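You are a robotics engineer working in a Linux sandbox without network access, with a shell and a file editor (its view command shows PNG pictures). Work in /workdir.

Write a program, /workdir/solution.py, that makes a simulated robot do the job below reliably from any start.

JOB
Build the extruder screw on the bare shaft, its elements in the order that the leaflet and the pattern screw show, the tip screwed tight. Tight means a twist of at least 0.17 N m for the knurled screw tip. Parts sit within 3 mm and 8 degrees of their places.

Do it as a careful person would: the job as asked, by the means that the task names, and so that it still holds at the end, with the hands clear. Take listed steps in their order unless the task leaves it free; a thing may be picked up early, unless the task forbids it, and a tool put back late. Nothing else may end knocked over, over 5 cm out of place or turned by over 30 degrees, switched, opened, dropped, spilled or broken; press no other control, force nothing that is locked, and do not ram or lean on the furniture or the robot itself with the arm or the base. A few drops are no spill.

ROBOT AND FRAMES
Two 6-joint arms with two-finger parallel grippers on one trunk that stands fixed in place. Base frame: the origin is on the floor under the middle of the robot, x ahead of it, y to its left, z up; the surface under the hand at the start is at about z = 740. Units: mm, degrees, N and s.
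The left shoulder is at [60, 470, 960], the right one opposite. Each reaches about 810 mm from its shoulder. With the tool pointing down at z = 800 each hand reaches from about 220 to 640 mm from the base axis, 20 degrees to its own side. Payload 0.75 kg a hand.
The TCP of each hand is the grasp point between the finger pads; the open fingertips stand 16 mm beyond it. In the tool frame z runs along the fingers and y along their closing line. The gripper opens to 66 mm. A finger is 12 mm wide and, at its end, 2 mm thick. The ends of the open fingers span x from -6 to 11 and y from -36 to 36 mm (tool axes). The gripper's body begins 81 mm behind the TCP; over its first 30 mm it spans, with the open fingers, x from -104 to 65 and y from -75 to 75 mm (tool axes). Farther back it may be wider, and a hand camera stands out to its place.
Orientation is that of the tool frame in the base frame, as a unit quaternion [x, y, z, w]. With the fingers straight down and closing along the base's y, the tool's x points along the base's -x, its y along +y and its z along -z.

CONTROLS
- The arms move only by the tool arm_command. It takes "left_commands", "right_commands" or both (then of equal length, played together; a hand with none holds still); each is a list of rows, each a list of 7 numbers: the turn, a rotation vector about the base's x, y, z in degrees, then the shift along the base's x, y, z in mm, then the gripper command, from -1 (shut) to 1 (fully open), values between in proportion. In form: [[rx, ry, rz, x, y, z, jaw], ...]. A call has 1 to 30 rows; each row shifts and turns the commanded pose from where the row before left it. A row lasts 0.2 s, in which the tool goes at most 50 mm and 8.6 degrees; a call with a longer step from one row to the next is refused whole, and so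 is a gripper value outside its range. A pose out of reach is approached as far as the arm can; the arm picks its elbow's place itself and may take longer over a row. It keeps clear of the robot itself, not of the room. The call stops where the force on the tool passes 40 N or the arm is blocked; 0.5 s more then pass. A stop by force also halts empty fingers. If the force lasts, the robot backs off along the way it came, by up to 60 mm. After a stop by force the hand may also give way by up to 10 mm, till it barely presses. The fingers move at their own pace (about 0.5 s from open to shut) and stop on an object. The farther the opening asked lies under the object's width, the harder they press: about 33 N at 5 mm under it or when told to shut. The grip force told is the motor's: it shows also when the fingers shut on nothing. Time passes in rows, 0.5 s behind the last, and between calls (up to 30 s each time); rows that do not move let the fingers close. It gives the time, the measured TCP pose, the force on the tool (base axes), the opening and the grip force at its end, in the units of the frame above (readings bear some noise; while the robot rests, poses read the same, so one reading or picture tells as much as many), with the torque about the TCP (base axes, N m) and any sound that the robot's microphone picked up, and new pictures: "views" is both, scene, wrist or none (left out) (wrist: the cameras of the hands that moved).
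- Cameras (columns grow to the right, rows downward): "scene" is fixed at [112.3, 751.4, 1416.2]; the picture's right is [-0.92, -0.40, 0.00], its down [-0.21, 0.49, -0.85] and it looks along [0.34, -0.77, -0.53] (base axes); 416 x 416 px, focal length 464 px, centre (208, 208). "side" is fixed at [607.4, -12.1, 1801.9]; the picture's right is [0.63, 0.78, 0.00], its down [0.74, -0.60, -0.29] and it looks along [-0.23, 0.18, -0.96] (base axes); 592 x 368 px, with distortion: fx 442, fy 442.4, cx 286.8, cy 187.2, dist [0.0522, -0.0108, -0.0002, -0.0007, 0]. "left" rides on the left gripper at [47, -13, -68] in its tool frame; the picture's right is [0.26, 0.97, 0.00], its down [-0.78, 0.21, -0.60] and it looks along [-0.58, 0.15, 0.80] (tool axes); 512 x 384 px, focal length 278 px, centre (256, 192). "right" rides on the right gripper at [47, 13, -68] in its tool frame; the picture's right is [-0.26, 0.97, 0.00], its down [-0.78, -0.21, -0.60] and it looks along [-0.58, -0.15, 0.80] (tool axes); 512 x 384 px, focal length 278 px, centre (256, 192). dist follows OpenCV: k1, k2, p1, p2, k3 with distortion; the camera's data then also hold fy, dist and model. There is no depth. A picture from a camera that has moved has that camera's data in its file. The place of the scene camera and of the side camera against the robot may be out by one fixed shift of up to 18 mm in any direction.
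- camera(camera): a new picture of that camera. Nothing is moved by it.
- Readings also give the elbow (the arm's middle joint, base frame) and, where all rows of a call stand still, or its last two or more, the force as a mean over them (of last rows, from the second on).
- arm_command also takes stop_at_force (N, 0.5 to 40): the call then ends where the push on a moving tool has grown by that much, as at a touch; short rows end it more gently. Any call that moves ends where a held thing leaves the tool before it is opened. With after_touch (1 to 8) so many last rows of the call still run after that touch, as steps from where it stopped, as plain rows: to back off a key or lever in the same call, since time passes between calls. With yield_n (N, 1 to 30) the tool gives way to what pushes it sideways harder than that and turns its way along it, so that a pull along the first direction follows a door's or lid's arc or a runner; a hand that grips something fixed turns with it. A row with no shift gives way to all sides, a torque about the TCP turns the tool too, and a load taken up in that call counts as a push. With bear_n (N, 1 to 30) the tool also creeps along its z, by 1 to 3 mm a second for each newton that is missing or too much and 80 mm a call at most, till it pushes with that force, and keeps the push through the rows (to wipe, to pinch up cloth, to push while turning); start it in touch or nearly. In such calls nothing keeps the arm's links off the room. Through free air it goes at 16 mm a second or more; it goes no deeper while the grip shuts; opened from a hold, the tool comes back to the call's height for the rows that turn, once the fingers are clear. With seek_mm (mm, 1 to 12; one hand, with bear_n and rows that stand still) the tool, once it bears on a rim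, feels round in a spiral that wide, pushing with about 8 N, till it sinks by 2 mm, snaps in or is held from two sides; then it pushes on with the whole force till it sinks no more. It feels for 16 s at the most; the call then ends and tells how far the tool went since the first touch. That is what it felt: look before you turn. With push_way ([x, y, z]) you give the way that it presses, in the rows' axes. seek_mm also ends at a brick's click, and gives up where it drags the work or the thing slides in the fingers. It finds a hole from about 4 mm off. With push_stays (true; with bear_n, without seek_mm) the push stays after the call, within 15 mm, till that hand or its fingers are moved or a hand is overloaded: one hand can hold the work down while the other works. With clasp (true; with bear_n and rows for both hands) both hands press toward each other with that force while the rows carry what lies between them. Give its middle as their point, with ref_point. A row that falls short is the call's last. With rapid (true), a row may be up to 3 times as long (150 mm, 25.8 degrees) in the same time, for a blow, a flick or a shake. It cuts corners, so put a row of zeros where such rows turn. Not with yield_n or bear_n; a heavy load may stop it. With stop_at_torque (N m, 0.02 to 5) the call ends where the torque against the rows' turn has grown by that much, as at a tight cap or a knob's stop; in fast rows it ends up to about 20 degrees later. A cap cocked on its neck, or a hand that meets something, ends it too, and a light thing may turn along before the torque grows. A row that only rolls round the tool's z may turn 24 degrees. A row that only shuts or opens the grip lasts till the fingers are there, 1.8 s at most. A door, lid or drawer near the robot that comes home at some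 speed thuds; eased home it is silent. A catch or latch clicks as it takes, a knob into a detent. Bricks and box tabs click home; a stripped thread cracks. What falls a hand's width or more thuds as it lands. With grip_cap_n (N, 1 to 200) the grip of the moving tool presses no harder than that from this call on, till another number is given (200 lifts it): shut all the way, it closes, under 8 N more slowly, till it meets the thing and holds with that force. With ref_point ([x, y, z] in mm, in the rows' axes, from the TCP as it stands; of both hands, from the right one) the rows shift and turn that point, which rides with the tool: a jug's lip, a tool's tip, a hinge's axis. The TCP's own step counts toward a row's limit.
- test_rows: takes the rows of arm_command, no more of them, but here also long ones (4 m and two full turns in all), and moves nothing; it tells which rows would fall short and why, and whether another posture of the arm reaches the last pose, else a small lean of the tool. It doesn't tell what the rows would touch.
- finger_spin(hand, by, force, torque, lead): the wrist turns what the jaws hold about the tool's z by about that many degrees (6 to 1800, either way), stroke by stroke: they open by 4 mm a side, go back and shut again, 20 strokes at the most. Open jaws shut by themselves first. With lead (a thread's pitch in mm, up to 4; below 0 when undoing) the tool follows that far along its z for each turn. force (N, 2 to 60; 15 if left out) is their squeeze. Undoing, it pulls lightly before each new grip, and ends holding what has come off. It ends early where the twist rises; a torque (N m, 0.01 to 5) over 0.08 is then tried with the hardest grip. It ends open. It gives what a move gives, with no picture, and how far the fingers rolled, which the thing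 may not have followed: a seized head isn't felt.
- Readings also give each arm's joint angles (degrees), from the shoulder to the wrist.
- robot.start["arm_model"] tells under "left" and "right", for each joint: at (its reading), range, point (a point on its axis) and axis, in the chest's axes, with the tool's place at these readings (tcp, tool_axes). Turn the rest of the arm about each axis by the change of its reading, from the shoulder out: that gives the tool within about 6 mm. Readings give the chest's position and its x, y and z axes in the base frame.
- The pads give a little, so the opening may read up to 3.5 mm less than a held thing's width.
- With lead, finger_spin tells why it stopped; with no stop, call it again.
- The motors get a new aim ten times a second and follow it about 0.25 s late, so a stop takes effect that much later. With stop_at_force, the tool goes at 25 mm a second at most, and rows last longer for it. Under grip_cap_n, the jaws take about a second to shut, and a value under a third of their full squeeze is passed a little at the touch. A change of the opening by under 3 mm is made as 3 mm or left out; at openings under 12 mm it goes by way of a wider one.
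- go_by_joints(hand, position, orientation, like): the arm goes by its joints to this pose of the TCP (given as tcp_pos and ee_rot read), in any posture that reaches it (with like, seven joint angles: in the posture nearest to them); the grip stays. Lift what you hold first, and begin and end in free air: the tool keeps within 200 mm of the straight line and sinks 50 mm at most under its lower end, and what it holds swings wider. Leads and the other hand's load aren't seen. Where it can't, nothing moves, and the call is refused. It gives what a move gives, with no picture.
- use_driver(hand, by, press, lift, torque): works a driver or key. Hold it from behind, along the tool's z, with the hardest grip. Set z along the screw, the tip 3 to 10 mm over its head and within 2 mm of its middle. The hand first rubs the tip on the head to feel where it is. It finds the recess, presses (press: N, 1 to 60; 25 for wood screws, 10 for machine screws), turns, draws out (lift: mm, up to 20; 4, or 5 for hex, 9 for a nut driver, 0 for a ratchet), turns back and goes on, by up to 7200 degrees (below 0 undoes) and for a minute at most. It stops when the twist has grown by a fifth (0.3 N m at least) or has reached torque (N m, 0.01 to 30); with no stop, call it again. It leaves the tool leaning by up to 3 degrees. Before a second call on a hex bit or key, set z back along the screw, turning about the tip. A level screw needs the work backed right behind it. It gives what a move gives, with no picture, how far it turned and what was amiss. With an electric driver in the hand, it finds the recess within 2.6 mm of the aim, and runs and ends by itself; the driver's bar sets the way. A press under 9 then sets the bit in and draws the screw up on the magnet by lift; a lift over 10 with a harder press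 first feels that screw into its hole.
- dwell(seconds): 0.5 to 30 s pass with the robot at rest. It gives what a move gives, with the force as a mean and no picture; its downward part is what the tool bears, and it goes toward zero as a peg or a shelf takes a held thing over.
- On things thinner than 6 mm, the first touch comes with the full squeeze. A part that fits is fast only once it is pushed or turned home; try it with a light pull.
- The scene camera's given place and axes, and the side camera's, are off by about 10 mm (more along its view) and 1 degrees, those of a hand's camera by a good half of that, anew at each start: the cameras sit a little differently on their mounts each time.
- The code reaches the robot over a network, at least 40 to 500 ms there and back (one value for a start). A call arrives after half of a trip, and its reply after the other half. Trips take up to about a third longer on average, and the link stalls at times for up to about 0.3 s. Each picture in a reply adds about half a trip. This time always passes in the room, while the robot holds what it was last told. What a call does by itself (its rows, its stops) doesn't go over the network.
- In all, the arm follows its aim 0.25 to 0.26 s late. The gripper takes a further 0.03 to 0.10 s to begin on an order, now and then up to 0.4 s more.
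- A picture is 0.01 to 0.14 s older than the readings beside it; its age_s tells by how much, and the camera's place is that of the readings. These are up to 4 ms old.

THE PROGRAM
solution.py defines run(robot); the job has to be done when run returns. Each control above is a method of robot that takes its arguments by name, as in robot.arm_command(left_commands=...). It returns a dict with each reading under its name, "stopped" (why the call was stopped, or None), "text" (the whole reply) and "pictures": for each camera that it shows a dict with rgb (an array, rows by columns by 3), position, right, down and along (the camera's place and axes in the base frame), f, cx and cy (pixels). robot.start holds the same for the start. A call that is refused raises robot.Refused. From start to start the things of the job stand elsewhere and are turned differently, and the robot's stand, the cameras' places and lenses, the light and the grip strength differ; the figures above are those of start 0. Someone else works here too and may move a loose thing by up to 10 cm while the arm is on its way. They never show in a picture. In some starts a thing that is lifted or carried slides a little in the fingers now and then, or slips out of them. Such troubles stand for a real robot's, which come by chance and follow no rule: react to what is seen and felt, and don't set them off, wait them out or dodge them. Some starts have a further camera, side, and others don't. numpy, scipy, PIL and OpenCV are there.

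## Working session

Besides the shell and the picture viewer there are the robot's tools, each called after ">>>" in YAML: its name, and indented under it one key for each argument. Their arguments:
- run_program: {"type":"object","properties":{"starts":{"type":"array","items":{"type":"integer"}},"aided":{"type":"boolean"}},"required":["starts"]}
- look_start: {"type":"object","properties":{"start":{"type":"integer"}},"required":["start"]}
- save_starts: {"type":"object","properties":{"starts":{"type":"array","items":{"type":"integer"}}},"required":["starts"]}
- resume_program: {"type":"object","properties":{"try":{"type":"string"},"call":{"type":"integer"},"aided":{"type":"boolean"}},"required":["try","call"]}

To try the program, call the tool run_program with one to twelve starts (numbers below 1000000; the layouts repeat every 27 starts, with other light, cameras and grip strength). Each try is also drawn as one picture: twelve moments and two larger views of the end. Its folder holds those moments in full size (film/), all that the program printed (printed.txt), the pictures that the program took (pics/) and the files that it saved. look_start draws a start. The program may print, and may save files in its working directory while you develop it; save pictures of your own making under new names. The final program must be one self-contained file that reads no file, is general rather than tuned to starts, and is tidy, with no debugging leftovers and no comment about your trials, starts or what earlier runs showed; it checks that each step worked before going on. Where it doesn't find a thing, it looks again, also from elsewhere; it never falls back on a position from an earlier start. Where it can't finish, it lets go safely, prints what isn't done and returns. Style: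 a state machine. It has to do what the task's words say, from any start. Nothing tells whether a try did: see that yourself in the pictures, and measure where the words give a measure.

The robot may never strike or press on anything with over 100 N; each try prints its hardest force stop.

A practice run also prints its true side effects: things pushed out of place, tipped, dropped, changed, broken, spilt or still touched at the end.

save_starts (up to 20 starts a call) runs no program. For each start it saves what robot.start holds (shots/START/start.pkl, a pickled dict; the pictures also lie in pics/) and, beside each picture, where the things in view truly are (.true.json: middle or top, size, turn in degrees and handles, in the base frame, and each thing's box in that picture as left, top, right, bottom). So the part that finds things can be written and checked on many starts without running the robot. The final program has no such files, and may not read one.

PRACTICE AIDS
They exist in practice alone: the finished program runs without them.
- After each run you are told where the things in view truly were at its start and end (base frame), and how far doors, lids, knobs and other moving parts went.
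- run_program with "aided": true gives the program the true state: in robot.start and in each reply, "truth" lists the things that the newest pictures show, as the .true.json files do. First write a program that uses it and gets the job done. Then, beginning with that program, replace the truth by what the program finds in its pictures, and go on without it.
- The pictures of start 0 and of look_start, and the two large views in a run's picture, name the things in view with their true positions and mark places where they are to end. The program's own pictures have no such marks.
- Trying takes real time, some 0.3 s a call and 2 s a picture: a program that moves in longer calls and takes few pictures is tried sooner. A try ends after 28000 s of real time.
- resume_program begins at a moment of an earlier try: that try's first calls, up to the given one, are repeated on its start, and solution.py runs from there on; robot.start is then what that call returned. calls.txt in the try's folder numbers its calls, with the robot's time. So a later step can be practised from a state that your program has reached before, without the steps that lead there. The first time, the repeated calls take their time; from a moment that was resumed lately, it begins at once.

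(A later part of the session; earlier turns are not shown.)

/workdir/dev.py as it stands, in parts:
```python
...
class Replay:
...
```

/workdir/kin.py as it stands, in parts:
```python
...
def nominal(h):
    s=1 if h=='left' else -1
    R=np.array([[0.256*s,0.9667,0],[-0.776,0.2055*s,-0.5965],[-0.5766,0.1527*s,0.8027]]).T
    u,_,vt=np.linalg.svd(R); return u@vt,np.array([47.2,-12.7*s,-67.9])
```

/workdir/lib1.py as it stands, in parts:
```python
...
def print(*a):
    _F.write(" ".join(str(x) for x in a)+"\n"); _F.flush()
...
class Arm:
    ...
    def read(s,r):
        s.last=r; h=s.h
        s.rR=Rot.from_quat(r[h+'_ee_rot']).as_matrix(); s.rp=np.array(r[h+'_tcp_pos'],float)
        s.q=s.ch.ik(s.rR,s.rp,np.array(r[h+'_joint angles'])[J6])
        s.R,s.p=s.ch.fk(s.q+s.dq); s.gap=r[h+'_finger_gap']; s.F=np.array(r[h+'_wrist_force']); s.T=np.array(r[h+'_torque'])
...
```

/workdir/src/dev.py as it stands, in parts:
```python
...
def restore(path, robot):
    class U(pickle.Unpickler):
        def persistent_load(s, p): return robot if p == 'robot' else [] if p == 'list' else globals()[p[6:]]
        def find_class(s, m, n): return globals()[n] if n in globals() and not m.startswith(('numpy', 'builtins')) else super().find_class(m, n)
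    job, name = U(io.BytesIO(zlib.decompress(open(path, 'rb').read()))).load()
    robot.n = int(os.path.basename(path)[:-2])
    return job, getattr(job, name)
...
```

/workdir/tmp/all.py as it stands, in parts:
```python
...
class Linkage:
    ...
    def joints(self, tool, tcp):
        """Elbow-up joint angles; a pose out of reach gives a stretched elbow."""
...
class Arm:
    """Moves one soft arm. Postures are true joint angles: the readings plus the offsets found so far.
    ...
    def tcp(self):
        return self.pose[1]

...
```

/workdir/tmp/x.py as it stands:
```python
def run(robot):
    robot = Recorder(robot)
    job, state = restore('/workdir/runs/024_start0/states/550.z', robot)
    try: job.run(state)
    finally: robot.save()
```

```bash
cd /workdir && cat runs/027_start0/out.txt
```

```text
STATE thread 550 1
grip tip 0.49 0.52 0.62 [ 0.36  0.14 -0.06] [ 0.17 -0.03 -0.03] [-0.16  0.14 -0.08] [ 0.38  3.27 -1.5 ]
stud True
grip tip 0.5 0.55 0.63 [0.07 0.11 0.01] [ 0.4   0.69 -0.26] [-0.46  0.14 -0.02] [ 0.44  3.5  -1.89]
stud True
shaft [390.35 102.49 750.  ] [ 0.15 -0.01  0.18]
hover [0.32 0.   2.42]
lower [390.5  102.48 969.18] [1.1  0.49 6.47] [3.1, 0.7, 8.7]
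spiral 0 [ 0.9   0.41 -0.35] [10.4, 11.0, 2.0]
spiral 180 [ 0.   -1.07 -3.5 ] [-12.3, -14.5, -0.3]
lower [390.5  101.41 969.68] [0.29 0.45 3.35] [7.5, 6.8, -0.2]
lower [390.79 101.86 981.04] [-0.53 -1.6  -7.21] [-2.2, 0.5, -14.5]
STATE check 569 1
check tip 0.64 [ 0.05 -1.02  1.27]
STATE tighten 572 1
strokes right 45 [100  90  80  70  60  50  40  30  20]
idle 90 [-0.69  1.68 -4.63] 0.16 0.12
idle 80 [-1.17  2.31 -4.23] 0.14 0.13
idle 70 [-0.85  2.63 -3.98] 0.07 0.08
idle 60 [-1.    2.11 -3.85] -0.01 0.02
idle 50 [0.12 1.38 0.75] 0.02 0.0
idle 40 [-1.27  1.86 -0.2 ] 0.15 0.08
idle 30 [-0.81  1.44  0.06] 0.18 0.11
idle 20 [-1.9   1.15 -0.77] 0.12 0.05
begin [0.15 0.21 0.03]
stroke 22.8 [ 0.11  0.08  0.05  0.1   0.02 -0.03 -0.04  0.03] [ 1.79 -0.48 -0.12] [([390.0, 100.0, 986.0], 0, 175.0)]
begin [-0.59  0.19  0.11]
stroke 22.2 [ 0.08  0.06  0.05  0.09  0.01 -0.06 -0.04  0.05] [ 1.7  -0.41  0.46] [([390.0, 100.0, 986.0], 0, 93.0)]
begin [ 0.66 -0.08  0.06]
stroke 22.2 [ 0.03  0.02  0.06  0.13  0.04 -0.04 -0.02  0.04] [ 2.29 -0.41  0.72] [([390.0, 100.0, 986.0], 0, 17.0)]
begin [-0.8  -0.23  0.22]
stroke 22.8 [ 0.11  0.05  0.05  0.04  0.06 -0.    0.03  0.06] [ 1.55 -0.64  0.19] [([390.0, 100.0, 985.0], 0, -63.0)]
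begin [0.63 0.13 0.63]
stroke 23.0 [ 0.07  0.04  0.04  0.04  0.04  0.02 -0.04  0.04] [ 2.   -0.41  0.85] [([390.0, 100.0, 985.0], 0, -145.0)]
begin [ 0.12  0.51 -0.51]
stroke 22.3 [ 0.09  0.    0.11  0.08  0.   -0.01 -0.01  0.09] [ 1.82 -0.71  0.09] [([390.0, 100.0, 985.0], 0, 133.0)]
begin [-1.64  1.05  3.32]
stroke 22.7 [ 0.07  0.08  0.03  0.05  0.03 -0.04 -0.03  0.04] [ 2.06 -0.51  4.15] [([390.0, 100.0, 985.0], 0, 51.0)]
begin [-0.41  0.21  0.29]
stroke 22.8 [ 0.09  0.07  0.1   0.12  0.03  0.   -0.03  0.06] [ 1.61 -0.69  0.58] [([390.0, 100.0, 984.0], 0, -29.0)]
begin [-0.7  -0.12  0.48]
stroke 22.9 [ 0.1   0.03  0.08  0.05  0.02 -0.02 -0.02  0.07] [ 1.68 -0.49  0.54] [([390.0, 100.0, 984.0], 0, -110.0)]
begin [ 0.    0.31 -0.36]
stroke 22.4 [ 0.09  0.05  0.07  0.08  0.01 -0.05 -0.02  0.07] [ 1.91 -0.41  0.2 ] [([390.0, 100.0, 984.0], 0, 167.0)]
begin [ 0.49 -0.71 -0.16]
stroke 22.2 [ 0.05  0.06  0.06  0.05  0.05 -0.02 -0.02  0.07] [ 0.93 -0.62  0.04] [([390.0, 100.0, 984.0], 0, 88.0)]
begin [-0.15  0.32  0.71]
stroke 22.8 [ 0.06  0.06  0.08  0.06  0.03  0.01 -0.03  0.1 ] [ 1.28 -0.57  0.26] [([390.0, 100.0, 983.0], 0, 8.0)]
begin [-0.7   0.39  0.29]
stroke 22.8 [ 0.06  0.09  0.09  0.1   0.06 -0.07 -0.05  0.06] [ 2.37 -0.2   1.01] [([390.0, 100.0, 983.0], 0, -77.0)]
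begin [ 0.28 -0.39  0.56]
stroke 22.2 [ 0.04  0.07  0.02  0.06  0.05 -0.01 -0.04  0.06] [ 1.43 -0.62  0.43] [([390.0, 100.0, 983.0], 0, -158.0)]
begin [-0.38 -0.53 -0.17]
stroke 22.3 [ 0.11  0.05  0.08  0.04  0.03 -0.03 -0.06  0.11] [ 1.12 -0.41 -0.14] [([390.0, 100.0, 983.0], 0, 123.0)]
begin [0.1  0.31 0.06]
stroke 22.9 [ 0.08  0.05  0.05  0.08  0.04 -0.06 -0.01  0.04] [ 1.86 -0.45 -0.1 ] [([390.0, 100.0, 983.0], 0, 42.0)]
begin [-0.46 -0.43 -0.61]
stroke 22.9 [ 0.09  0.04  0.07  0.06  0.01 -0.04 -0.01  0.07] [ 1.5  -0.5  -0.04] [([390.0, 100.0, 982.0], 0, -40.0)]
begin [-0.77 -0.33 -0.67]
stroke 22.2 [ 0.08  0.03  0.07  0.06  0.02 -0.04 -0.01  0.06] [ 1.27 -0.37 -0.47] [([390.0, 100.0, 982.0], 0, -122.0)]
begin [ 0.06  0.3  -0.38]
stroke 22.4 [ 0.07  0.08  0.06  0.09  0.08 -0.03 -0.04  0.04] [ 1.44 -0.52 -0.89] [([390.0, 100.0, 982.0], 0, 159.0)]
begin [ 0.09 -0.5   0.18]
stroke 22.9 [ 0.08  0.06  0.03  0.01  0.05  0.01 -0.05  0.08] [ 0.99 -0.58  0.38] [([390.0, 100.0, 982.0], 0, 79.0)]
begin [ 0.13 -0.64 -0.93]
stroke 22.9 [ 0.1   0.03  0.06  0.08  0.03 -0.07  0.    0.04] [ 1.01 -0.77 -1.17] [([390.0, 100.0, 981.0], 0, -2.0)]
begin [-0.83  0.23 -3.2 ]
stroke 22.1 [0.23 0.15 0.14 0.09 0.08 0.04 0.01 0.1 ] [ 1.01 -0.87 -1.16] [([390.0, 100.0, 981.0], 0, -88.0)]
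begin [-0.18  0.71  0.04]
stroke 22.6 [ 0.05  0.04  0.06  0.1   0.07 -0.   -0.04  0.08] [ 2.1  -0.58 -0.62] [([390.0, 100.0, 981.0], 0, -166.0)]
begin [-0.57 -0.74 -0.32]
stroke 23.0 [ 0.04  0.05  0.08  0.09  0.04 -0.03  0.01  0.08] [ 0.91 -0.87 -0.37] [([390.0, 100.0, 981.0], 0, 112.0)]
begin [-0.06  0.46 -3.38]
stroke 22.6 [ 0.22  0.28  0.09  0.12  0.02 -0.04 -0.04  0.15] [ 1.06 -0.91 -0.76] [([390.0, 100.0, 981.0], 0, 23.0)]
begin [-0.06  0.71 -0.45]
stroke 22.7 [ 0.05  0.05  0.07  0.07  0.02 -0.03  0.01  0.1 ] [ 1.29 -0.67 -0.03] [([390.0, 100.0, 980.0], 0, -57.0)]
begin [-0.46  0.23 -3.97]
stroke 22.1 [ 0.22  0.12  0.24  0.16 -0.03  0.01  0.01  0.1 ] [ 3.6  -0.12 -0.83] [([390.0, 100.0, 980.0], 0, -124.0)]
begin [0.12 0.63 0.47]
stroke 22.9 [0.29 0.37] [ 0.77  2.5  -0.48] [([390.0, 100.0, 980.0], 0, -124.0)]
```

```bash
cd /workdir && cat > tmp/k.py <<'E'
from dev import *
import builtins, all as A
A.checkpoint=lambda j,s: 0
R=Replay('027_start0')
builtins.note=lambda *a: None
J,state=restore('runs/024_start0/states/550.z',R); R.n=0
os_=Arm.send
last={}
def send(s,rows,**k):
    q0=s.read.copy(); os_(s,rows,**k)
    c=s.nominal.joints(*s.command)
    el=[t for t in R.truth if 'meter' in t['name'] and t['centre'][2]>950]
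    if R.n>22 and (R.n<60 or 100<R.n<125 or R.n>300): print(R.n,len(rows),'jaw',s.jaw>0,'moved',s.read-q0,'cmd-read',c-s.read,'z %.1f'%(s.tcp[2]),[(t['centre'][2],t['yaw']) for t in el], [(t['centre'][2],t['yaw']) for t in R.truth if 'tip' in t['name']])
Arm.send=send
J.run(state)
E
./py tmp/k.py
```

```text
23 1 jaw True moved [ 0.01  0.03 -0.06 -0.01  0.03  0.02] cmd-read [ 0.03 -0.2  -1.38  0.09  0.36  0.25] z 1063.7 [(957.0, 90.0)] [(986.0, -104.0)]
24 7 jaw True moved [ -6.37  11.51  -8.06  23.32   2.42 -35.02] cmd-read [-0.21  0.07 -1.97  0.55  0.73 -0.07] z 1021.4 [(957.0, 90.0)] [(986.0, -104.0)]
25 4 jaw True moved [ 1.19  3.01  1.4   1.23 -4.15 -2.42] cmd-read [ 0.02  0.17 -1.3   0.46  0.31  0.28] z 985.9 [(957.0, 90.0)] [(986.0, -104.0)]
26 2 jaw True moved [  1.97  -4.54   9.17  -3.82 -10.38   8.7 ] cmd-read [-0.04 -1.9  -0.92 -0.15  0.17  0.72] z 980.9 [(957.0, 90.0)] [(986.0, -104.0)]
27 2 jaw True moved [ 2.33 -3.33  5.82 -6.85 -8.13 12.58] cmd-read [-0.02 -2.03 -0.58 -0.4  -0.21  0.67] z 981.3 [(957.0, 90.0)] [(986.0, -104.0)]
28 2 jaw True moved [  2.69  -2.14   3.78 -11.19  -6.44  17.38] cmd-read [-0.05 -1.91 -0.84 -0.48  0.3   0.48] z 981.6 [(957.0, 90.0)] [(986.0, -104.0)]
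29 2 jaw True moved [  2.89  -0.7    1.01 -15.31  -1.85  21.41] cmd-read [-0.1  -1.89 -0.67 -0.08 -0.1   0.13] z 981.7 [(957.0, 90.0)] [(986.0, -104.0)]
30 2 jaw True moved [  2.76   0.3   -1.27 -15.02   2.25  21.38] cmd-read [-0.02 -0.17 -1.29 -0.05  0.11 -0.08] z 986.3 [(957.0, 90.0)] [(986.0, -104.0)]
31 2 jaw True moved [  2.82   1.93  -3.16 -11.6    5.52  17.63] cmd-read [-0.17 -0.14 -1.54  0.09  0.38 -0.31] z 985.4 [(957.0, 90.0)] [(986.0, -104.0)]
32 2 jaw True moved [ 2.3   3.5  -6.36 -7.05  8.74 12.3 ] cmd-read [-0.1  -0.26 -1.21 -0.13  0.06  0.11] z 985.6 [(957.0, 90.0)] [(986.0, -104.0)]
33 2 jaw True moved [ 2.03  5.18 -9.31 -4.23 10.39  8.89] cmd-read [-0.18 -0.23 -1.37 -0.04  0.08 -0.13] z 984.8 [(957.0, 90.0)] [(986.0, -104.0)]
34 14 jaw True moved [ -19.88   -0.51    1.06   75.13   -0.58 -120.11] cmd-read [-0.18  0.57 -2.97  0.31  1.18  0.47] z 985.0 [(957.0, 90.0)] [(986.0, -104.0)]
35 1 jaw True moved [ 0.03  0.68 -1.42 -0.15  0.88  0.35] cmd-read [ 0.06 -0.11 -1.55  0.16  0.3   0.42] z 985.6 [(957.0, 90.0)] [(986.0, -104.0)]
36 1 jaw False moved [ 0.09  0.07 -0.15 -0.2   0.07  0.2 ] cmd-read [-0.03 -0.18 -1.4   0.36  0.23  0.22] z 985.3 [(957.0, 90.0)] [(986.0, -104.0)]
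37 2 jaw False moved [  1.84  -5.56  10.28  -3.64 -11.05   8.04] cmd-read [ 0.08 -1.61 -0.66 -0.04 -0.05  0.51] z 985.5 [(957.0, 90.0)] [(986.0, -114.0)]
38 2 jaw False moved [ 2.34 -3.36  5.93 -7.2  -8.35 12.78] cmd-read [ 0.09 -1.71 -0.44  0.06 -0.21  0.25] z 985.5 [(957.0, 90.0)] [(986.0, -124.0)]
39 2 jaw False moved [  2.56  -2.09   3.8  -10.71  -6.32  16.62] cmd-read [ 0.2  -1.64 -0.71 -0.5   0.18  0.83] z 985.4 [(957.0, 90.0)] [(986.0, -134.0)]
40 2 jaw False moved [  2.89  -0.59   0.9  -15.44  -1.97  21.74] cmd-read [ 0.15 -1.73 -0.43  0.04 -0.1   0.15] z 985.5 [(957.0, 90.0)] [(986.0, -145.0)]
41 2 jaw False moved [  2.75   0.49  -0.81 -14.66   1.73  20.71] cmd-read [ 0.24 -0.2  -1.5  -0.3   0.64  0.61] z 985.4 [(957.0, 90.0)] [(986.0, -155.0)]
42 2 jaw False moved [  2.67   1.93  -3.46 -11.72   5.9   17.76] cmd-read [ 0.24 -0.18 -1.46 -0.05  0.53  0.26] z 985.7 [(957.0, 90.0)] [(986.0, -165.0)]
43 2 jaw False moved [ 2.35  3.36 -6.05 -7.21  8.49 12.59] cmd-read [ 0.26 -0.15 -1.43 -0.1   0.46  0.39] z 985.9 [(957.0, 90.0)] [(986.0, -175.0)]
44 2 jaw False moved [ 1.93  5.28 -9.62 -4.09 10.6   8.84] cmd-read [ 0.28 -0.22 -1.29 -0.15  0.27  0.2 ] z 985.4 [(957.0, 90.0)] [(986.0, 175.0)]
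45 1 jaw True moved [ 0.28  0.17 -0.33 -0.14  0.39  0.54] cmd-read [ 0.   -0.4  -0.97 -0.01 -0.12 -0.34] z 985.5 [(957.0, 90.0)] [(986.0, 175.0)]
46 14 jaw True moved [ -19.58   -0.45    0.98   74.93   -0.58 -119.76] cmd-read [-0.29  0.34 -2.48  0.54  0.97 -0.09] z 984.9 [(957.0, 90.0)] [(986.0, 175.0)]
47 1 jaw True moved [-0.    0.36 -0.81 -0.02  0.59  0.05] cmd-read [-0.28 -0.02 -1.67  0.56  0.39 -0.14] z 985.7 [(957.0, 90.0)] [(986.0, 175.0)]
48 1 jaw False moved [-0.05 -0.12  0.3   0.32 -0.3  -0.35] cmd-read [-0.23  0.1  -1.97  0.24  0.69  0.2 ] z 985.9 [(957.0, 90.0)] [(986.0, 174.0)]
49 2 jaw False moved [  1.76  -5.     9.17  -3.61 -10.11   7.94] cmd-read [ 0.12 -1.52 -0.79 -0.38 -0.02  0.78] z 986.0 [(957.0, 90.0)] [(986.0, 164.0)]
50 2 jaw False moved [ 2.37 -3.42  6.   -7.28 -8.4  12.71] cmd-read [ 0.09 -1.55 -0.64 -0.2  -0.14  0.6 ] z 986.0 [(957.0, 90.0)] [(986.0, 154.0)]
51 2 jaw False moved [  2.65  -2.11   3.69 -11.17  -6.16  17.07] cmd-read [ 0.11 -1.46 -0.8  -0.3   0.09  0.73] z 986.1 [(957.0, 90.0)] [(986.0, 144.0)]
52 2 jaw False moved [  2.87  -0.66   1.11 -15.24  -2.24  21.55] cmd-read [ 0.07 -1.48 -0.73  0.04  0.08  0.24] z 986.2 [(957.0, 90.0)] [(986.0, 134.0)]
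53 2 jaw False moved [  2.75   0.72  -1.38 -14.53   2.38  20.75] cmd-read [ 0.17 -0.18 -1.23 -0.43  0.16  0.65] z 986.2 [(957.0, 90.0)] [(986.0, 123.0)]
54 2 jaw False moved [  2.67   1.83  -3.1  -11.86   5.39  17.89] cmd-read [ 0.17 -0.06 -1.55 -0.03  0.57  0.18] z 986.1 [(957.0, 90.0)] [(986.0, 113.0)]
55 2 jaw False moved [ 2.38  3.54 -6.43 -7.19  8.88 12.73] cmd-read [ 0.15 -0.21 -1.15 -0.1   0.11  0.16] z 986.2 [(957.0, 90.0)] [(986.0, 103.0)]
56 2 jaw False moved [ 1.89  5.08 -9.25 -4.11 10.18  8.58] cmd-read [ 0.21 -0.09 -1.37 -0.14  0.35  0.24] z 986.0 [(957.0, 90.0)] [(986.0, 93.0)]
57 1 jaw True moved [ 0.25 -0.07  0.15 -0.13 -0.05  0.68] cmd-read [-0.04 -0.02 -1.53 -0.01  0.4  -0.44] z 986.1 [(957.0, 90.0)] [(986.0, 93.0)]
58 14 jaw True moved [ -19.73    0.      0.38   75.19    0.11 -120.06] cmd-read [-0.18  0.26 -2.43  0.28  0.79  0.1 ] z 984.6 [(957.0, 90.0)] [(986.0, 93.0)]
59 1 jaw True moved [ 0.04  0.24 -0.61 -0.12  0.2   0.37] cmd-read [ 0.04  0.03 -1.82  0.1   0.59  0.03] z 985.6 [(957.0, 90.0)] [(986.0, 93.0)]
101 2 jaw False moved [  2.82  -0.52   0.79 -14.71  -1.84  20.87] cmd-read [ 0.09 -1.62 -0.5  -0.21 -0.46  0.74] z 985.7 [(957.0, 90.0)] [(985.0, 174.0)]
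102 2 jaw False moved [  2.91   0.6   -1.06 -15.06   2.13  21.49] cmd-read [ 0.02 -0.19 -1.32 -0.15 -0.13  0.41] z 985.7 [(957.0, 90.0)] [(985.0, 163.0)]
103 2 jaw False moved [  2.66   1.94  -3.39 -11.35   5.67  17.38] cmd-read [ 0.03 -0.18 -1.34 -0.27 -0.01  0.44] z 985.9 [(957.0, 90.0)] [(985.0, 153.0)]
104 2 jaw False moved [ 2.36  3.34 -5.87 -7.5   8.28 13.03] cmd-read [ 0.04 -0.12 -1.5  -0.03  0.13  0.13] z 985.9 [(957.0, 90.0)] [(985.0, 142.0)]
105 2 jaw False moved [ 1.8   4.96 -9.01 -3.91  9.83  8.12] cmd-read [ 0.19  0.12 -1.97 -0.26  0.71  0.67] z 985.7 [(957.0, 90.0)] [(985.0, 133.0)]
106 1 jaw True moved [ 0.17  0.15 -0.26 -0.04  0.32  0.8 ] cmd-read [ 0.02 -0.03 -1.71 -0.22  0.39 -0.13] z 985.4 [(957.0, 90.0)] [(985.0, 132.0)]
107 14 jaw True moved [ -19.69   -0.08    0.25   75.08    0.07 -119.93] cmd-read [-0.16  0.34 -2.49  0.18  0.83  0.28] z 985.7 [(957.0, 90.0)] [(985.0, 132.0)]
108 1 jaw True moved [ 0.02  0.54 -1.17 -0.19  0.35  0.45] cmd-read [ 0.09 -0.2  -1.32  0.07  0.08  0.14] z 986.8 [(957.0, 90.0)] [(985.0, 132.0)]
109 1 jaw True moved [ 0.24 -0.33  1.85 -0.3  -0.82 -0.53] cmd-read [-0.03 -1.75 -1.3   0.37  0.44  0.07] z 978.4 [(957.0, 90.0)] [(985.0, 132.0)]
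110 1 jaw True moved [-0.01 -0.17 -1.26  0.45  0.76  0.66] cmd-read [-0.4  -1.73 -1.62  0.53  0.44 -0.05] z 988.9 [(957.0, 90.0)] [(985.0, 132.0)]
111 1 jaw False moved [-0.09 -0.19  0.24 -0.01 -0.2  -0.19] cmd-read [-0.31 -1.54 -1.85  0.54  0.64  0.14] z 989.6 [(957.0, 90.0)] [(985.0, 130.0)]
112 2 jaw False moved [  1.88  -5.18   9.48  -4.03 -10.58   8.51] cmd-read [-0.11 -1.64 -0.38  0.1  -0.09 -0.31] z 989.7 [(957.0, 90.0)] [(985.0, 120.0)]
113 2 jaw False moved [ 2.32 -3.38  6.01 -7.08 -8.28 12.32] cmd-read [-0.08 -1.72 -0.24  0.08 -0.32 -0.11] z 989.5 [(957.0, 90.0)] [(985.0, 111.0)]
114 2 jaw False moved [  2.71  -2.13   3.72 -11.58  -6.27  17.56] cmd-read [-0.13 -1.6  -0.44  0.39  0.03 -0.47] z 989.8 [(957.0, 90.0)] [(985.0, 100.0)]
115 2 jaw False moved [  2.72  -0.76   1.42 -14.27  -2.5   20.17] cmd-read [-0.01 -1.53 -0.67 -0.24  0.28  0.43] z 989.6 [(957.0, 90.0)] [(985.0, 91.0)]
116 2 jaw False moved [  2.83   0.81  -1.56 -15.09   2.6   21.29] cmd-read [-0.   -0.31 -0.99 -0.15  0.14  0.3 ] z 989.6 [(957.0, 90.0)] [(985.0, 81.0)]
117 2 jaw False moved [  2.6    1.73  -3.06 -11.38   5.38  17.14] cmd-read [ 0.07 -0.09 -1.35 -0.23  0.55  0.56] z 990.0 [(957.0, 90.0)] [(985.0, 71.0)]
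118 2 jaw False moved [ 2.37  3.37 -5.91 -7.55  8.28 12.94] cmd-read [ 0.07 -0.07 -1.47  0.06  0.69  0.35] z 989.7 [(957.0, 90.0)] [(985.0, 61.0)]
119 2 jaw False moved [ 1.84  5.06 -9.33 -3.85 10.33  8.29] cmd-read [ 0.18  0.07 -1.61 -0.24  0.77  0.72] z 989.7 [(957.0, 90.0)] [(985.0, 51.0)]
120 1 jaw True moved [ 0.15  0.41 -0.53 -0.02  1.16  0.8 ] cmd-read [ 0.03 -0.34 -1.08 -0.22 -0.39 -0.09] z 987.3 [(957.0, 90.0)] [(985.0, 51.0)]
121 14 jaw True moved [ -19.72   -0.31    0.89   75.1    -0.69 -119.99] cmd-read [-0.12  0.27 -2.5   0.16  0.81  0.38] z 987.4 [(957.0, 90.0)] [(985.0, 51.0)]
122 1 jaw True moved [ 0.09  0.3  -0.81 -0.4   0.36  0.64] cmd-read [ 0.05 -0.03 -1.7   0.26  0.45  0.04] z 988.4 [(957.0, 90.0)] [(985.0, 51.0)]
123 1 jaw True moved [ 0.15  0.41 -0.28  0.27  0.24 -0.05] cmd-read [ 0.08 -0.14 -1.5   0.31  0.22  0.18] z 985.9 [(957.0, 90.0)] [(985.0, 51.0)]
124 1 jaw False moved [ 0.04 -0.02 -0.03 -0.22 -0.1   0.35] cmd-read [ 0.04 -0.12 -1.46  0.53  0.32 -0.17] z 986.0 [(957.0, 90.0)] [(985.0, 51.0)]
301 1 jaw True moved [ 0.26  0.05  0.36 -0.62  0.04  0.5 ] cmd-read [-0.11 -1.66 -0.84  0.27  0.   -0.01] z 982.4 [(957.0, 90.0)] [(981.0, -2.0)]
302 1 jaw True moved [ 0.04 -0.12  0.27  0.11 -0.22 -0.24] cmd-read [-0.48 -1.8  -1.04  0.71  0.1  -0.32] z 982.4 [(957.0, 90.0)] [(981.0, -2.0)]
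303 1 jaw False moved [-0.07 -0.09 -0.01  0.05 -0.09 -0.08] cmd-read [-0.42 -1.72 -1.03  0.67  0.19 -0.24] z 983.6 [(958.0, 85.0)] [(981.0, -6.0)]
304 2 jaw False moved [  1.75  -5.07   9.33  -3.47 -10.08   7.61] cmd-read [-0.09 -2.1  -0.89 -0.05 -0.13  0.93] z 983.6 [(958.0, 76.0)] [(981.0, -16.0)]
305 2 jaw False moved [ 2.38 -3.51  6.12 -7.26 -8.56 13.18] cmd-read [-0.12 -2.05 -0.86  0.11 -0.08  0.27] z 984.1 [(958.0, 78.0)] [(981.0, -27.0)]
306 2 jaw False moved [  2.55  -1.93   3.27 -10.78  -5.58  16.54] cmd-read [-0.   -2.14 -0.61 -0.39 -0.43  0.94] z 984.2 [(958.0, 79.0)] [(981.0, -37.0)]
307 2 jaw False moved [  2.89  -0.77   1.3  -15.09  -2.43  21.62] cmd-read [-0.05 -2.05 -0.73 -0.2  -0.24  0.38] z 984.3 [(958.0, 79.0)] [(981.0, -47.0)]
308 2 jaw False moved [  2.92   0.61  -1.1  -15.31   2.06  21.59] cmd-read [-0.13 -0.64 -1.51  0.11  0.16 -0.04] z 984.4 [(958.0, 79.0)] [(981.0, -58.0)]
309 2 jaw False moved [  2.71   2.05  -3.58 -11.56   5.92  17.71] cmd-read [-0.16 -0.74 -1.35  0.2   0.03 -0.34] z 984.3 [(958.0, 80.0)] [(981.0, -68.0)]
310 2 jaw False moved [ 2.15  3.15 -5.77 -6.59  8.08 11.7 ] cmd-read [ 0.05 -0.49 -1.61 -0.47  0.36  0.68] z 984.7 [(958.0, 80.0)] [(981.0, -77.0)]
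311 2 jaw False moved [ 1.91  5.13 -9.36 -4.1  10.32  8.87] cmd-read [ 0.09 -0.41 -1.73 -0.51  0.46  0.46] z 984.4 [(958.0, 80.0)] [(981.0, -88.0)]
312 1 jaw True moved [ 0.26  0.07 -0.47 -0.27  0.57  0.66] cmd-read [-0.17 -0.49 -1.26 -0.24 -0.11 -0.19] z 986.6 [(958.0, 86.0)] [(981.0, -88.0)]
313 14 jaw True moved [ -19.73   -0.58    0.72   75.03   -0.62 -119.71] cmd-read [-0.31  0.38 -2.51  0.21  1.02 -0.01] z 991.4 [(958.0, 86.0)] [(981.0, -88.0)]
314 1 jaw True moved [ 0.    0.37 -0.83 -0.16  0.66  0.14] cmd-read [-0.05  0.01 -1.68  0.08  0.35  0.16] z 991.8 [(958.0, 86.0)] [(981.0, -88.0)]
315 1 jaw True moved [ 0.28  0.2   0.62 -0.34 -0.77  0.12] cmd-read [-0.16  0.23 -1.35  0.07  0.57  0.21] z 985.6 [(958.0, 86.0)] [(981.0, -88.0)]
316 1 jaw False moved [ 0.01 -0.01  0.14 -0.03 -0.02  0.06] cmd-read [-0.17  0.24 -1.49  0.11  0.59  0.15] z 984.7 [(958.0, 86.0)] [(981.0, -88.0)]
317 2 jaw False moved [ 1.71 -4.61  8.35 -3.78 -9.2   7.86] cmd-read [-0.05 -1.64 -0.63 -0.15 -0.1   0.84] z 984.7 [(958.0, 86.0)] [(981.0, -96.0)]
318 2 jaw False moved [ 2.34 -3.57  6.41 -6.96 -8.87 12.55] cmd-read [-0.04 -1.53 -0.89 -0.29  0.26  0.81] z 984.7 [(958.0, 86.0)] [(981.0, -106.0)]
319 2 jaw False moved [  2.67  -1.85   3.12 -11.42  -5.59  17.34] cmd-read [-0.05 -1.69 -0.48 -0.15 -0.08  0.68] z 984.8 [(958.0, 86.0)] [(981.0, -116.0)]
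320 2 jaw False moved [  2.96  -0.72   1.15 -15.58  -2.13  22.12] cmd-read [-0.17 -1.65 -0.44  0.54 -0.2  -0.39] z 985.1 [(958.0, 86.0)] [(981.0, -127.0)]
321 2 jaw False moved [  2.77   0.61  -1.11 -14.47   2.1   20.97] cmd-read [-0.1  -0.24 -1.22  0.01  0.16 -0.19] z 985.3 [(958.0, 86.0)] [(981.0, -137.0)]
322 2 jaw False moved [  2.66   2.15  -3.72 -11.35   5.98  17.44] cmd-read [-0.08 -0.44 -0.91 -0.1  -0.03 -0.22] z 985.0 [(958.0, 86.0)] [(981.0, -147.0)]
323 2 jaw False moved [ 2.3   3.22 -5.68 -7.15  8.08 12.5 ] cmd-read [-0.02 -0.27 -1.25 -0.22  0.3  -0.  ] z 984.8 [(958.0, 86.0)] [(981.0, -156.0)]
324 2 jaw False moved [ 1.84  4.89 -8.89 -4.14  9.82  8.51] cmd-read [ 0.09  0.04 -1.83 -0.22  0.9   0.15] z 984.9 [(958.0, 86.0)] [(981.0, -166.0)]
325 1 jaw True moved [ 0.43  0.25 -0.56 -0.36  0.99  0.52] cmd-read [-0.34 -0.21 -1.27  0.14 -0.09 -0.37] z 985.4 [(958.0, 86.0)] [(981.0, -166.0)]
326 14 jaw True moved [ -19.86   -0.39    0.88   75.36   -0.65 -120.12] cmd-read [-0.35  0.47 -2.68  0.26  1.07  0.23] z 984.9 [(958.0, 86.0)] [(981.0, -166.0)]
327 1 jaw True moved [ 0.07  0.09 -0.27 -0.16  0.17  0.35] cmd-read [-0.16  0.38 -2.41  0.12  0.9   0.19] z 985.2 [(958.0, 86.0)] [(981.0, -166.0)]
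328 1 jaw False moved [ 0.01  0.3  -0.64 -0.32  0.42  0.03] cmd-read [-0.16  0.08 -1.77  0.44  0.48  0.15] z 985.1 [(958.0, 86.0)] [(981.0, -168.0)]
329 2 jaw False moved [  1.79  -5.1    9.29  -3.77 -10.07   8.32] cmd-read [-0.02 -1.39 -0.85  0.22 -0.42  0.3 ] z 985.3 [(958.0, 86.0)] [(981.0, -178.0)]
330 2 jaw False moved [ 2.43 -3.48  6.13 -7.38 -8.49 13.07] cmd-read [-0.1  -1.36 -0.83  0.5  -0.44 -0.24] z 985.3 [(958.0, 86.0)] [(981.0, 172.0)]
331 2 jaw False moved [  2.61  -1.94   3.34 -11.06  -5.61  17.08] cmd-read [-0.04 -1.43 -0.64  0.29 -0.77 -0.12] z 985.2 [(958.0, 86.0)] [(981.0, 162.0)]
332 2 jaw False moved [  2.85  -0.64   1.04 -14.46  -2.14  20.82] cmd-read [-0.05 -1.48 -0.5  -0.15 -0.87  0.12] z 985.5 [(958.0, 86.0)] [(981.0, 152.0)]
333 2 jaw False moved [  2.93   0.59  -0.92 -15.21   1.83  21.67] cmd-read [-0.14 -0.05 -1.46  0.06 -0.24 -0.38] z 985.3 [(958.0, 86.0)] [(981.0, 142.0)]
334 2 jaw False moved [  2.66   1.88  -3.25 -11.21   5.51  17.3 ] cmd-read [-0.12  0.02 -1.63 -0.19  0.04 -0.27] z 985.4 [(958.0, 86.0)] [(981.0, 132.0)]
335 2 jaw False moved [ 2.36  3.37 -5.91 -7.44  8.26 12.87] cmd-read [-0.11  0.05 -1.74 -0.01  0.2  -0.42] z 985.4 [(958.0, 86.0)] [(981.0, 122.0)]
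336 2 jaw False moved [ 1.89  4.98 -9.01 -4.16  9.99  8.49] cmd-read [-0.06  0.27 -2.21  0.01  0.63 -0.26] z 985.2 [(958.0, 86.0)] [(981.0, 112.0)]
337 1 jaw True moved [ 0.12  0.28 -0.45 -0.18  0.21  0.29] cmd-read [-0.17 -0.01 -1.76  0.19  0.41 -0.56] z 985.2 [(958.0, 86.0)] [(981.0, 112.0)]
338 14 jaw True moved [ -19.69   -0.1     0.27   75.5    -0.03 -120.35] cmd-read [-0.35  0.38 -2.57  0.17  0.95  0.27] z 985.1 [(958.0, 86.0)] [(981.0, 112.0)]
339 1 jaw True moved [-0.02  0.31 -0.79 -0.3   0.45  0.42] cmd-read [-0.07  0.08 -1.78  0.16  0.5   0.15] z 985.9 [(958.0, 86.0)] [(981.0, 112.0)]
340 1 jaw True moved [ 0.09  0.01  0.42 -0.01 -0.31  0.  ] cmd-read [-0.07 -1.63 -0.77  0.52  0.02 -0.19] z 983.3 [(958.0, 86.0)] [(981.0, 112.0)]
341 1 jaw True moved [ 0.    0.07  0.1   0.17 -0.05 -0.05] cmd-read [-0.07 -2.01 -0.66  0.4  -0.02 -0.18] z 982.2 [(958.0, 86.0)] [(981.0, 112.0)]
342 1 jaw False moved [-0.02 -0.32  0.65  0.2  -0.53 -0.41] cmd-read [-0.06 -1.69 -1.31  0.2   0.52  0.23] z 982.4 [(958.0, 84.0)] [(981.0, 111.0)]
343 2 jaw False moved [  2.01  -5.22   9.39  -4.45 -10.35   8.37] cmd-read [-0.14 -2.16 -0.91  0.2   0.33  0.66] z 982.4 [(958.0, 77.0)] [(981.0, 101.0)]
344 2 jaw False moved [ 2.31 -3.4   5.97 -7.11 -8.37 12.15] cmd-read [-0.1  -2.23 -0.73  0.22  0.19  1.03] z 982.9 [(958.0, 75.0)] [(981.0, 91.0)]
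345 2 jaw False moved [  2.69  -2.09   3.69 -11.26  -6.5   17.73] cmd-read [-0.13 -2.15 -0.9   0.21  0.75  0.49] z 983.9 [(958.0, 82.0)] [(981.0, 80.0)]
346 2 jaw False moved [  2.72  -0.5    0.6  -14.84  -1.44  21.77] cmd-read [-0.   -2.33 -0.31  0.14 -0.05 -0.22] z 984.5 [(958.0, 82.0)] [(981.0, 69.0)]
347 2 jaw False moved [  2.84   0.32  -0.52 -15.09   1.64  21.65] cmd-read [-0.   -0.63 -1.67  0.23  0.76 -0.7 ] z 984.7 [(958.0, 83.0)] [(981.0, 53.0)]
348 2 jaw False moved [  2.57   1.91  -3.42 -11.02   5.81  16.65] cmd-read [ 0.11 -0.58 -1.67 -0.21  0.74  0.06] z 984.8 [(958.0, 83.0)] [(981.0, 43.0)]
349 2 jaw False moved [ 2.35  3.25 -5.79 -7.39  8.22 12.92] cmd-read [ 0.12 -0.44 -1.91 -0.08  0.94 -0.14] z 985.0 [(958.0, 84.0)] [(981.0, 33.0)]
350 2 jaw False moved [ 1.92  5.1  -9.34 -4.03 10.47  8.66] cmd-read [ 0.15 -0.33 -2.04 -0.2   0.89 -0.14] z 984.8 [(958.0, 84.0)] [(981.0, 23.0)]
351 1 jaw True moved [ 0.38  0.09 -0.23 -0.17  0.42  0.26] cmd-read [-0.23 -0.42 -1.81 -0.03  0.47 -0.4 ] z 985.2 [(958.0, 85.0)] [(981.0, 23.0)]
352 14 jaw True moved [ -19.86   -0.39   -0.14   75.14    0.31 -119.74] cmd-read [-0.24  0.26 -2.2   0.31  0.67 -0.18] z 990.8 [(958.0, 85.0)] [(981.0, 23.0)]
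353 1 jaw True moved [ 0.07 -0.06 -0.01 -0.06 -0.05 -0.18] cmd-read [-0.05  0.31 -2.2   0.08  0.71  0.  ] z 991.4 [(958.0, 85.0)] [(981.0, 23.0)]
354 1 jaw True moved [ 0.14  0.83 -0.56 -0.03  0.05  0.35] cmd-read [-0.17  0.41 -2.37  0.08  0.99  0.14] z 985.8 [(958.0, 85.0)] [(981.0, 23.0)]
355 1 jaw True moved [-0.1   0.46 -0.79 -0.05  0.64 -0.3 ] cmd-read [-0.46  0.04 -1.76  0.13  0.62 -0.02] z 985.1 [(958.0, 85.0)] [(981.0, 23.0)]
356 1 jaw False moved [-0.1   0.11 -0.31  0.04  0.46 -0.3 ] cmd-read [-0.36 -0.07 -1.45  0.09  0.16  0.28] z 985.5 [(958.0, 85.0)] [(981.0, 23.0)]
357 2 jaw False moved [  1.87  -5.63  10.38  -3.62 -11.03   8.46] cmd-read [-0.07 -1.5  -0.74 -0.27 -0.08  0.75] z 985.6 [(958.0, 85.0)] [(980.0, 13.0)]
358 2 jaw False moved [ 2.37 -3.32  5.84 -7.29 -8.33 12.74] cmd-read [-0.09 -1.64 -0.43 -0.08 -0.27  0.54] z 985.5 [(958.0, 85.0)] [(980.0, 3.0)]
359 2 jaw False moved [  2.69  -1.99   3.39 -11.49  -5.74  17.6 ] cmd-read [-0.12 -1.66 -0.29  0.14 -0.46  0.14] z 985.6 [(958.0, 85.0)] [(980.0, -7.0)]
360 2 jaw False moved [  2.77  -0.74   1.28 -14.42  -2.42  20.64] cmd-read [-0.05 -1.6  -0.38 -0.34 -0.29  0.56] z 985.9 [(958.0, 85.0)] [(980.0, -17.0)]
361 2 jaw False moved [  2.94   0.53  -0.88 -15.44   1.93  21.86] cmd-read [-0.15 -0.11 -1.38  0.09  0.24 -0.14] z 985.7 [(958.0, 85.0)] [(980.0, -28.0)]
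362 2 jaw False moved [  2.63   1.98  -3.43 -11.47   5.67  17.48] cmd-read [-0.11 -0.14 -1.37  0.1   0.36 -0.21] z 985.8 [(958.0, 85.0)] [(980.0, -38.0)]
363 2 jaw False moved [ 2.29  3.2  -5.65 -7.13  7.97 12.48] cmd-read [-0.03  0.05 -1.75 -0.03  0.8   0.03] z 985.7 [(958.0, 85.0)] [(980.0, -47.0)]
364 2 jaw False moved [ 1.92  5.17 -9.47 -4.01 10.52  8.59] cmd-read [ 0.    0.09 -1.76 -0.17  0.7   0.09] z 985.5 [(958.0, 85.0)] [(980.0, -57.0)]
365 1 jaw True moved [ 0.11  0.02 -0.04 -0.17  0.24  0.7 ] cmd-read [-0.11  0.06 -1.72  0.    0.45 -0.6 ] z 985.6 [(958.0, 85.0)] [(980.0, -57.0)]
366 14 jaw True moved [ -19.75   -0.31    0.82   75.36   -0.26 -120.64] cmd-read [-0.23  0.67 -3.07  0.12  1.23  0.52] z 984.9 [(958.0, 85.0)] [(980.0, -57.0)]
367 1 jaw True moved [ 0.08  0.25 -0.62 -0.37  0.21  0.68] cmd-read [-0.05  0.42 -2.45  0.19  1.02  0.14] z 985.4 [(958.0, 85.0)] [(980.0, -57.0)]
368 1 jaw True moved [ 0.17  0.67 -1.35  0.14  0.93 -0.04] cmd-read [-0.08  0.12 -1.8   0.41  0.5  -0.27] z 986.2 [(958.0, 85.0)] [(980.0, -57.0)]
369 1 jaw True moved [-0.    0.05  0.67 -0.01 -0.47 -0.46] cmd-read [-0.37 -1.63 -1.02  0.03  0.04  0.09] z 981.6 [(958.0, 85.0)] [(980.0, -57.0)]
370 1 jaw False moved [ 0.03 -0.08  0.16 -0.17 -0.24  0.15] cmd-read [-0.4  -1.54 -1.17  0.2   0.28 -0.06] z 981.5 [(958.0, 85.0)] [(980.0, -57.0)]
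371 2 jaw False moved [  1.9   -5.23   9.61  -3.73 -10.62   8.34] cmd-read [-0.13 -1.97 -1.12 -0.18  0.34  0.74] z 981.7 [(958.0, 79.0)] [(980.0, -63.0)]
372 2 jaw False moved [ 2.34 -3.18  5.47 -7.18 -8.29 12.64] cmd-read [-0.13 -2.25 -0.43 -0.1   0.12  0.62] z 983.1 [(958.0, 81.0)] [(980.0, -64.0)]
373 2 jaw False moved [  2.69  -1.98   3.36 -11.62  -5.94  17.2 ] cmd-read [-0.15 -2.29 -0.27  0.25  0.13  0.62] z 983.8 [(958.0, 81.0)] [(980.0, -74.0)]
374 2 jaw False moved [  2.7   -0.72   1.28 -14.43  -2.47  21.28] cmd-read [-0.01 -2.24 -0.37 -0.22  0.35  0.39] z 984.3 [(958.0, 81.0)] [(980.0, -84.0)]
375 2 jaw False moved [  2.91   0.66  -1.3  -15.78   2.48  22.28] cmd-read [-0.07 -0.88 -0.96  0.55  0.32 -0.72] z 984.7 [(958.0, 81.0)] [(980.0, -94.0)]
376 2 jaw False moved [  2.53   1.81  -3.15 -11.06   5.55  16.84] cmd-read [ 0.07 -0.73 -1.23  0.15  0.57 -0.15] z 984.6 [(958.0, 81.0)] [(980.0, -104.0)]
377 2 jaw False moved [ 2.21  3.29 -6.01 -6.79  8.4  12.03] cmd-read [ 0.22 -0.64 -1.24 -0.33  0.58  0.55] z 984.7 [(958.0, 81.0)] [(980.0, -114.0)]
378 2 jaw False moved [ 1.92  5.36 -9.87 -4.12 10.83  8.73] cmd-read [ 0.26 -0.79 -0.85 -0.35  0.17  0.47] z 984.7 [(958.0, 81.0)] [(980.0, -124.0)]
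379 1 jaw True moved [ 0.47  0.21 -0.4  -0.32  0.42  0.61] cmd-read [-0.21 -1.01 -0.45 -0.03 -0.25 -0.14] z 985.1 [(958.0, 81.0)] [(980.0, -124.0)]
380 14 jaw True moved [ -19.79   -1.15    1.51   75.03   -0.74 -119.4 ] cmd-read [-0.28  0.43 -2.49  0.42  1.   -0.25] z 988.9 [(958.0, 81.0)] [(980.0, -124.0)]
381 1 jaw True moved [ 0.11 -0.   -0.02  0.14  0.05 -0.18] cmd-read [-0.13  0.43 -2.47  0.28  0.95 -0.08] z 989.3 [(958.0, 81.0)] [(980.0, -124.0)]
382 1 jaw True moved [-0.01  0.82 -1.02 -0.07  0.64 -0.19] cmd-read [-0.41  0.27 -2.1  -0.01  0.82 -0.06] z 986.0 [(958.0, 81.0)] [(980.0, -124.0)]
383 1 jaw False moved [-0.04  0.21 -0.23  0.09  0.33 -0.09] cmd-read [-0.38  0.05 -1.87 -0.1   0.5   0.04] z 985.0 [(958.0, 81.0)] [(980.0, -124.0)]
384 2 jaw False moved [  1.91  -5.12   9.43  -3.64 -10.59   7.31] cmd-read [-0.12 -1.69 -0.46 -0.49  0.05  1.53] z 985.4 [(958.0, 81.0)] [(980.0, -124.0)]
385 2 jaw False moved [ 2.33 -3.31  5.89 -7.19 -8.36 12.52] cmd-read [-0.1  -1.84 -0.2  -0.39 -0.1   1.54] z 985.1 [(958.0, 81.0)] [(980.0, -124.0)]
386 1 jaw True moved [ 0.03  0.06  0.4  -0.59 -0.07  1.59] cmd-read [-0.13 -1.9  -0.59  0.2  -0.03 -0.06] z 981.0 [(958.0, 81.0)] [(980.0, -124.0)]
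387 4 jaw True moved [ -4.4    7.82 -14.68  11.36  18.52 -21.63] cmd-read [-0.27  0.45 -2.54  0.28  0.86  0.27] z 984.7 [(958.0, 81.0)] [(980.0, -124.0)]
388 3 jaw True moved [-1.09 -1.93 -2.7  -1.03  4.84  2.48] cmd-read [-0.41 -1.94 -1.54  0.19  0.45  0.09] z 1016.5 [(958.0, 81.0)] [(980.0, -124.0)]
389 4 jaw True moved [ -4.17  -4.28   7.89   9.21   0.47 -12.31] cmd-read [-0.41 -1.67 -0.9   0.66  0.52 -0.2 ] z 1029.6 [(958.0, 81.0)] [(980.0, -124.0)]
390 1 jaw True moved [-0.01 -0.07  0.11  0.12  0.01 -0.04] cmd-read [-0.4  -1.6  -1.02  0.54  0.5  -0.16] z 1029.9 [(958.0, 81.0)] [(980.0, -124.0)]
392 2 jaw True moved [-0.02  0.27 -0.97 -0.01  0.56  0.37] cmd-read [-0.38 -0.2  -1.01  0.72  0.01 -0.23] z 1032.9 [(958.0, 81.0)] [(980.0, -124.0)]
393 1 jaw True moved [-0.01  0.04 -0.08 -0.01  0.03  0.02] cmd-read [-0.36 -0.24 -0.93  0.73 -0.02 -0.24] z 1032.9 [(958.0, 81.0)] [(980.0, -124.0)]
```

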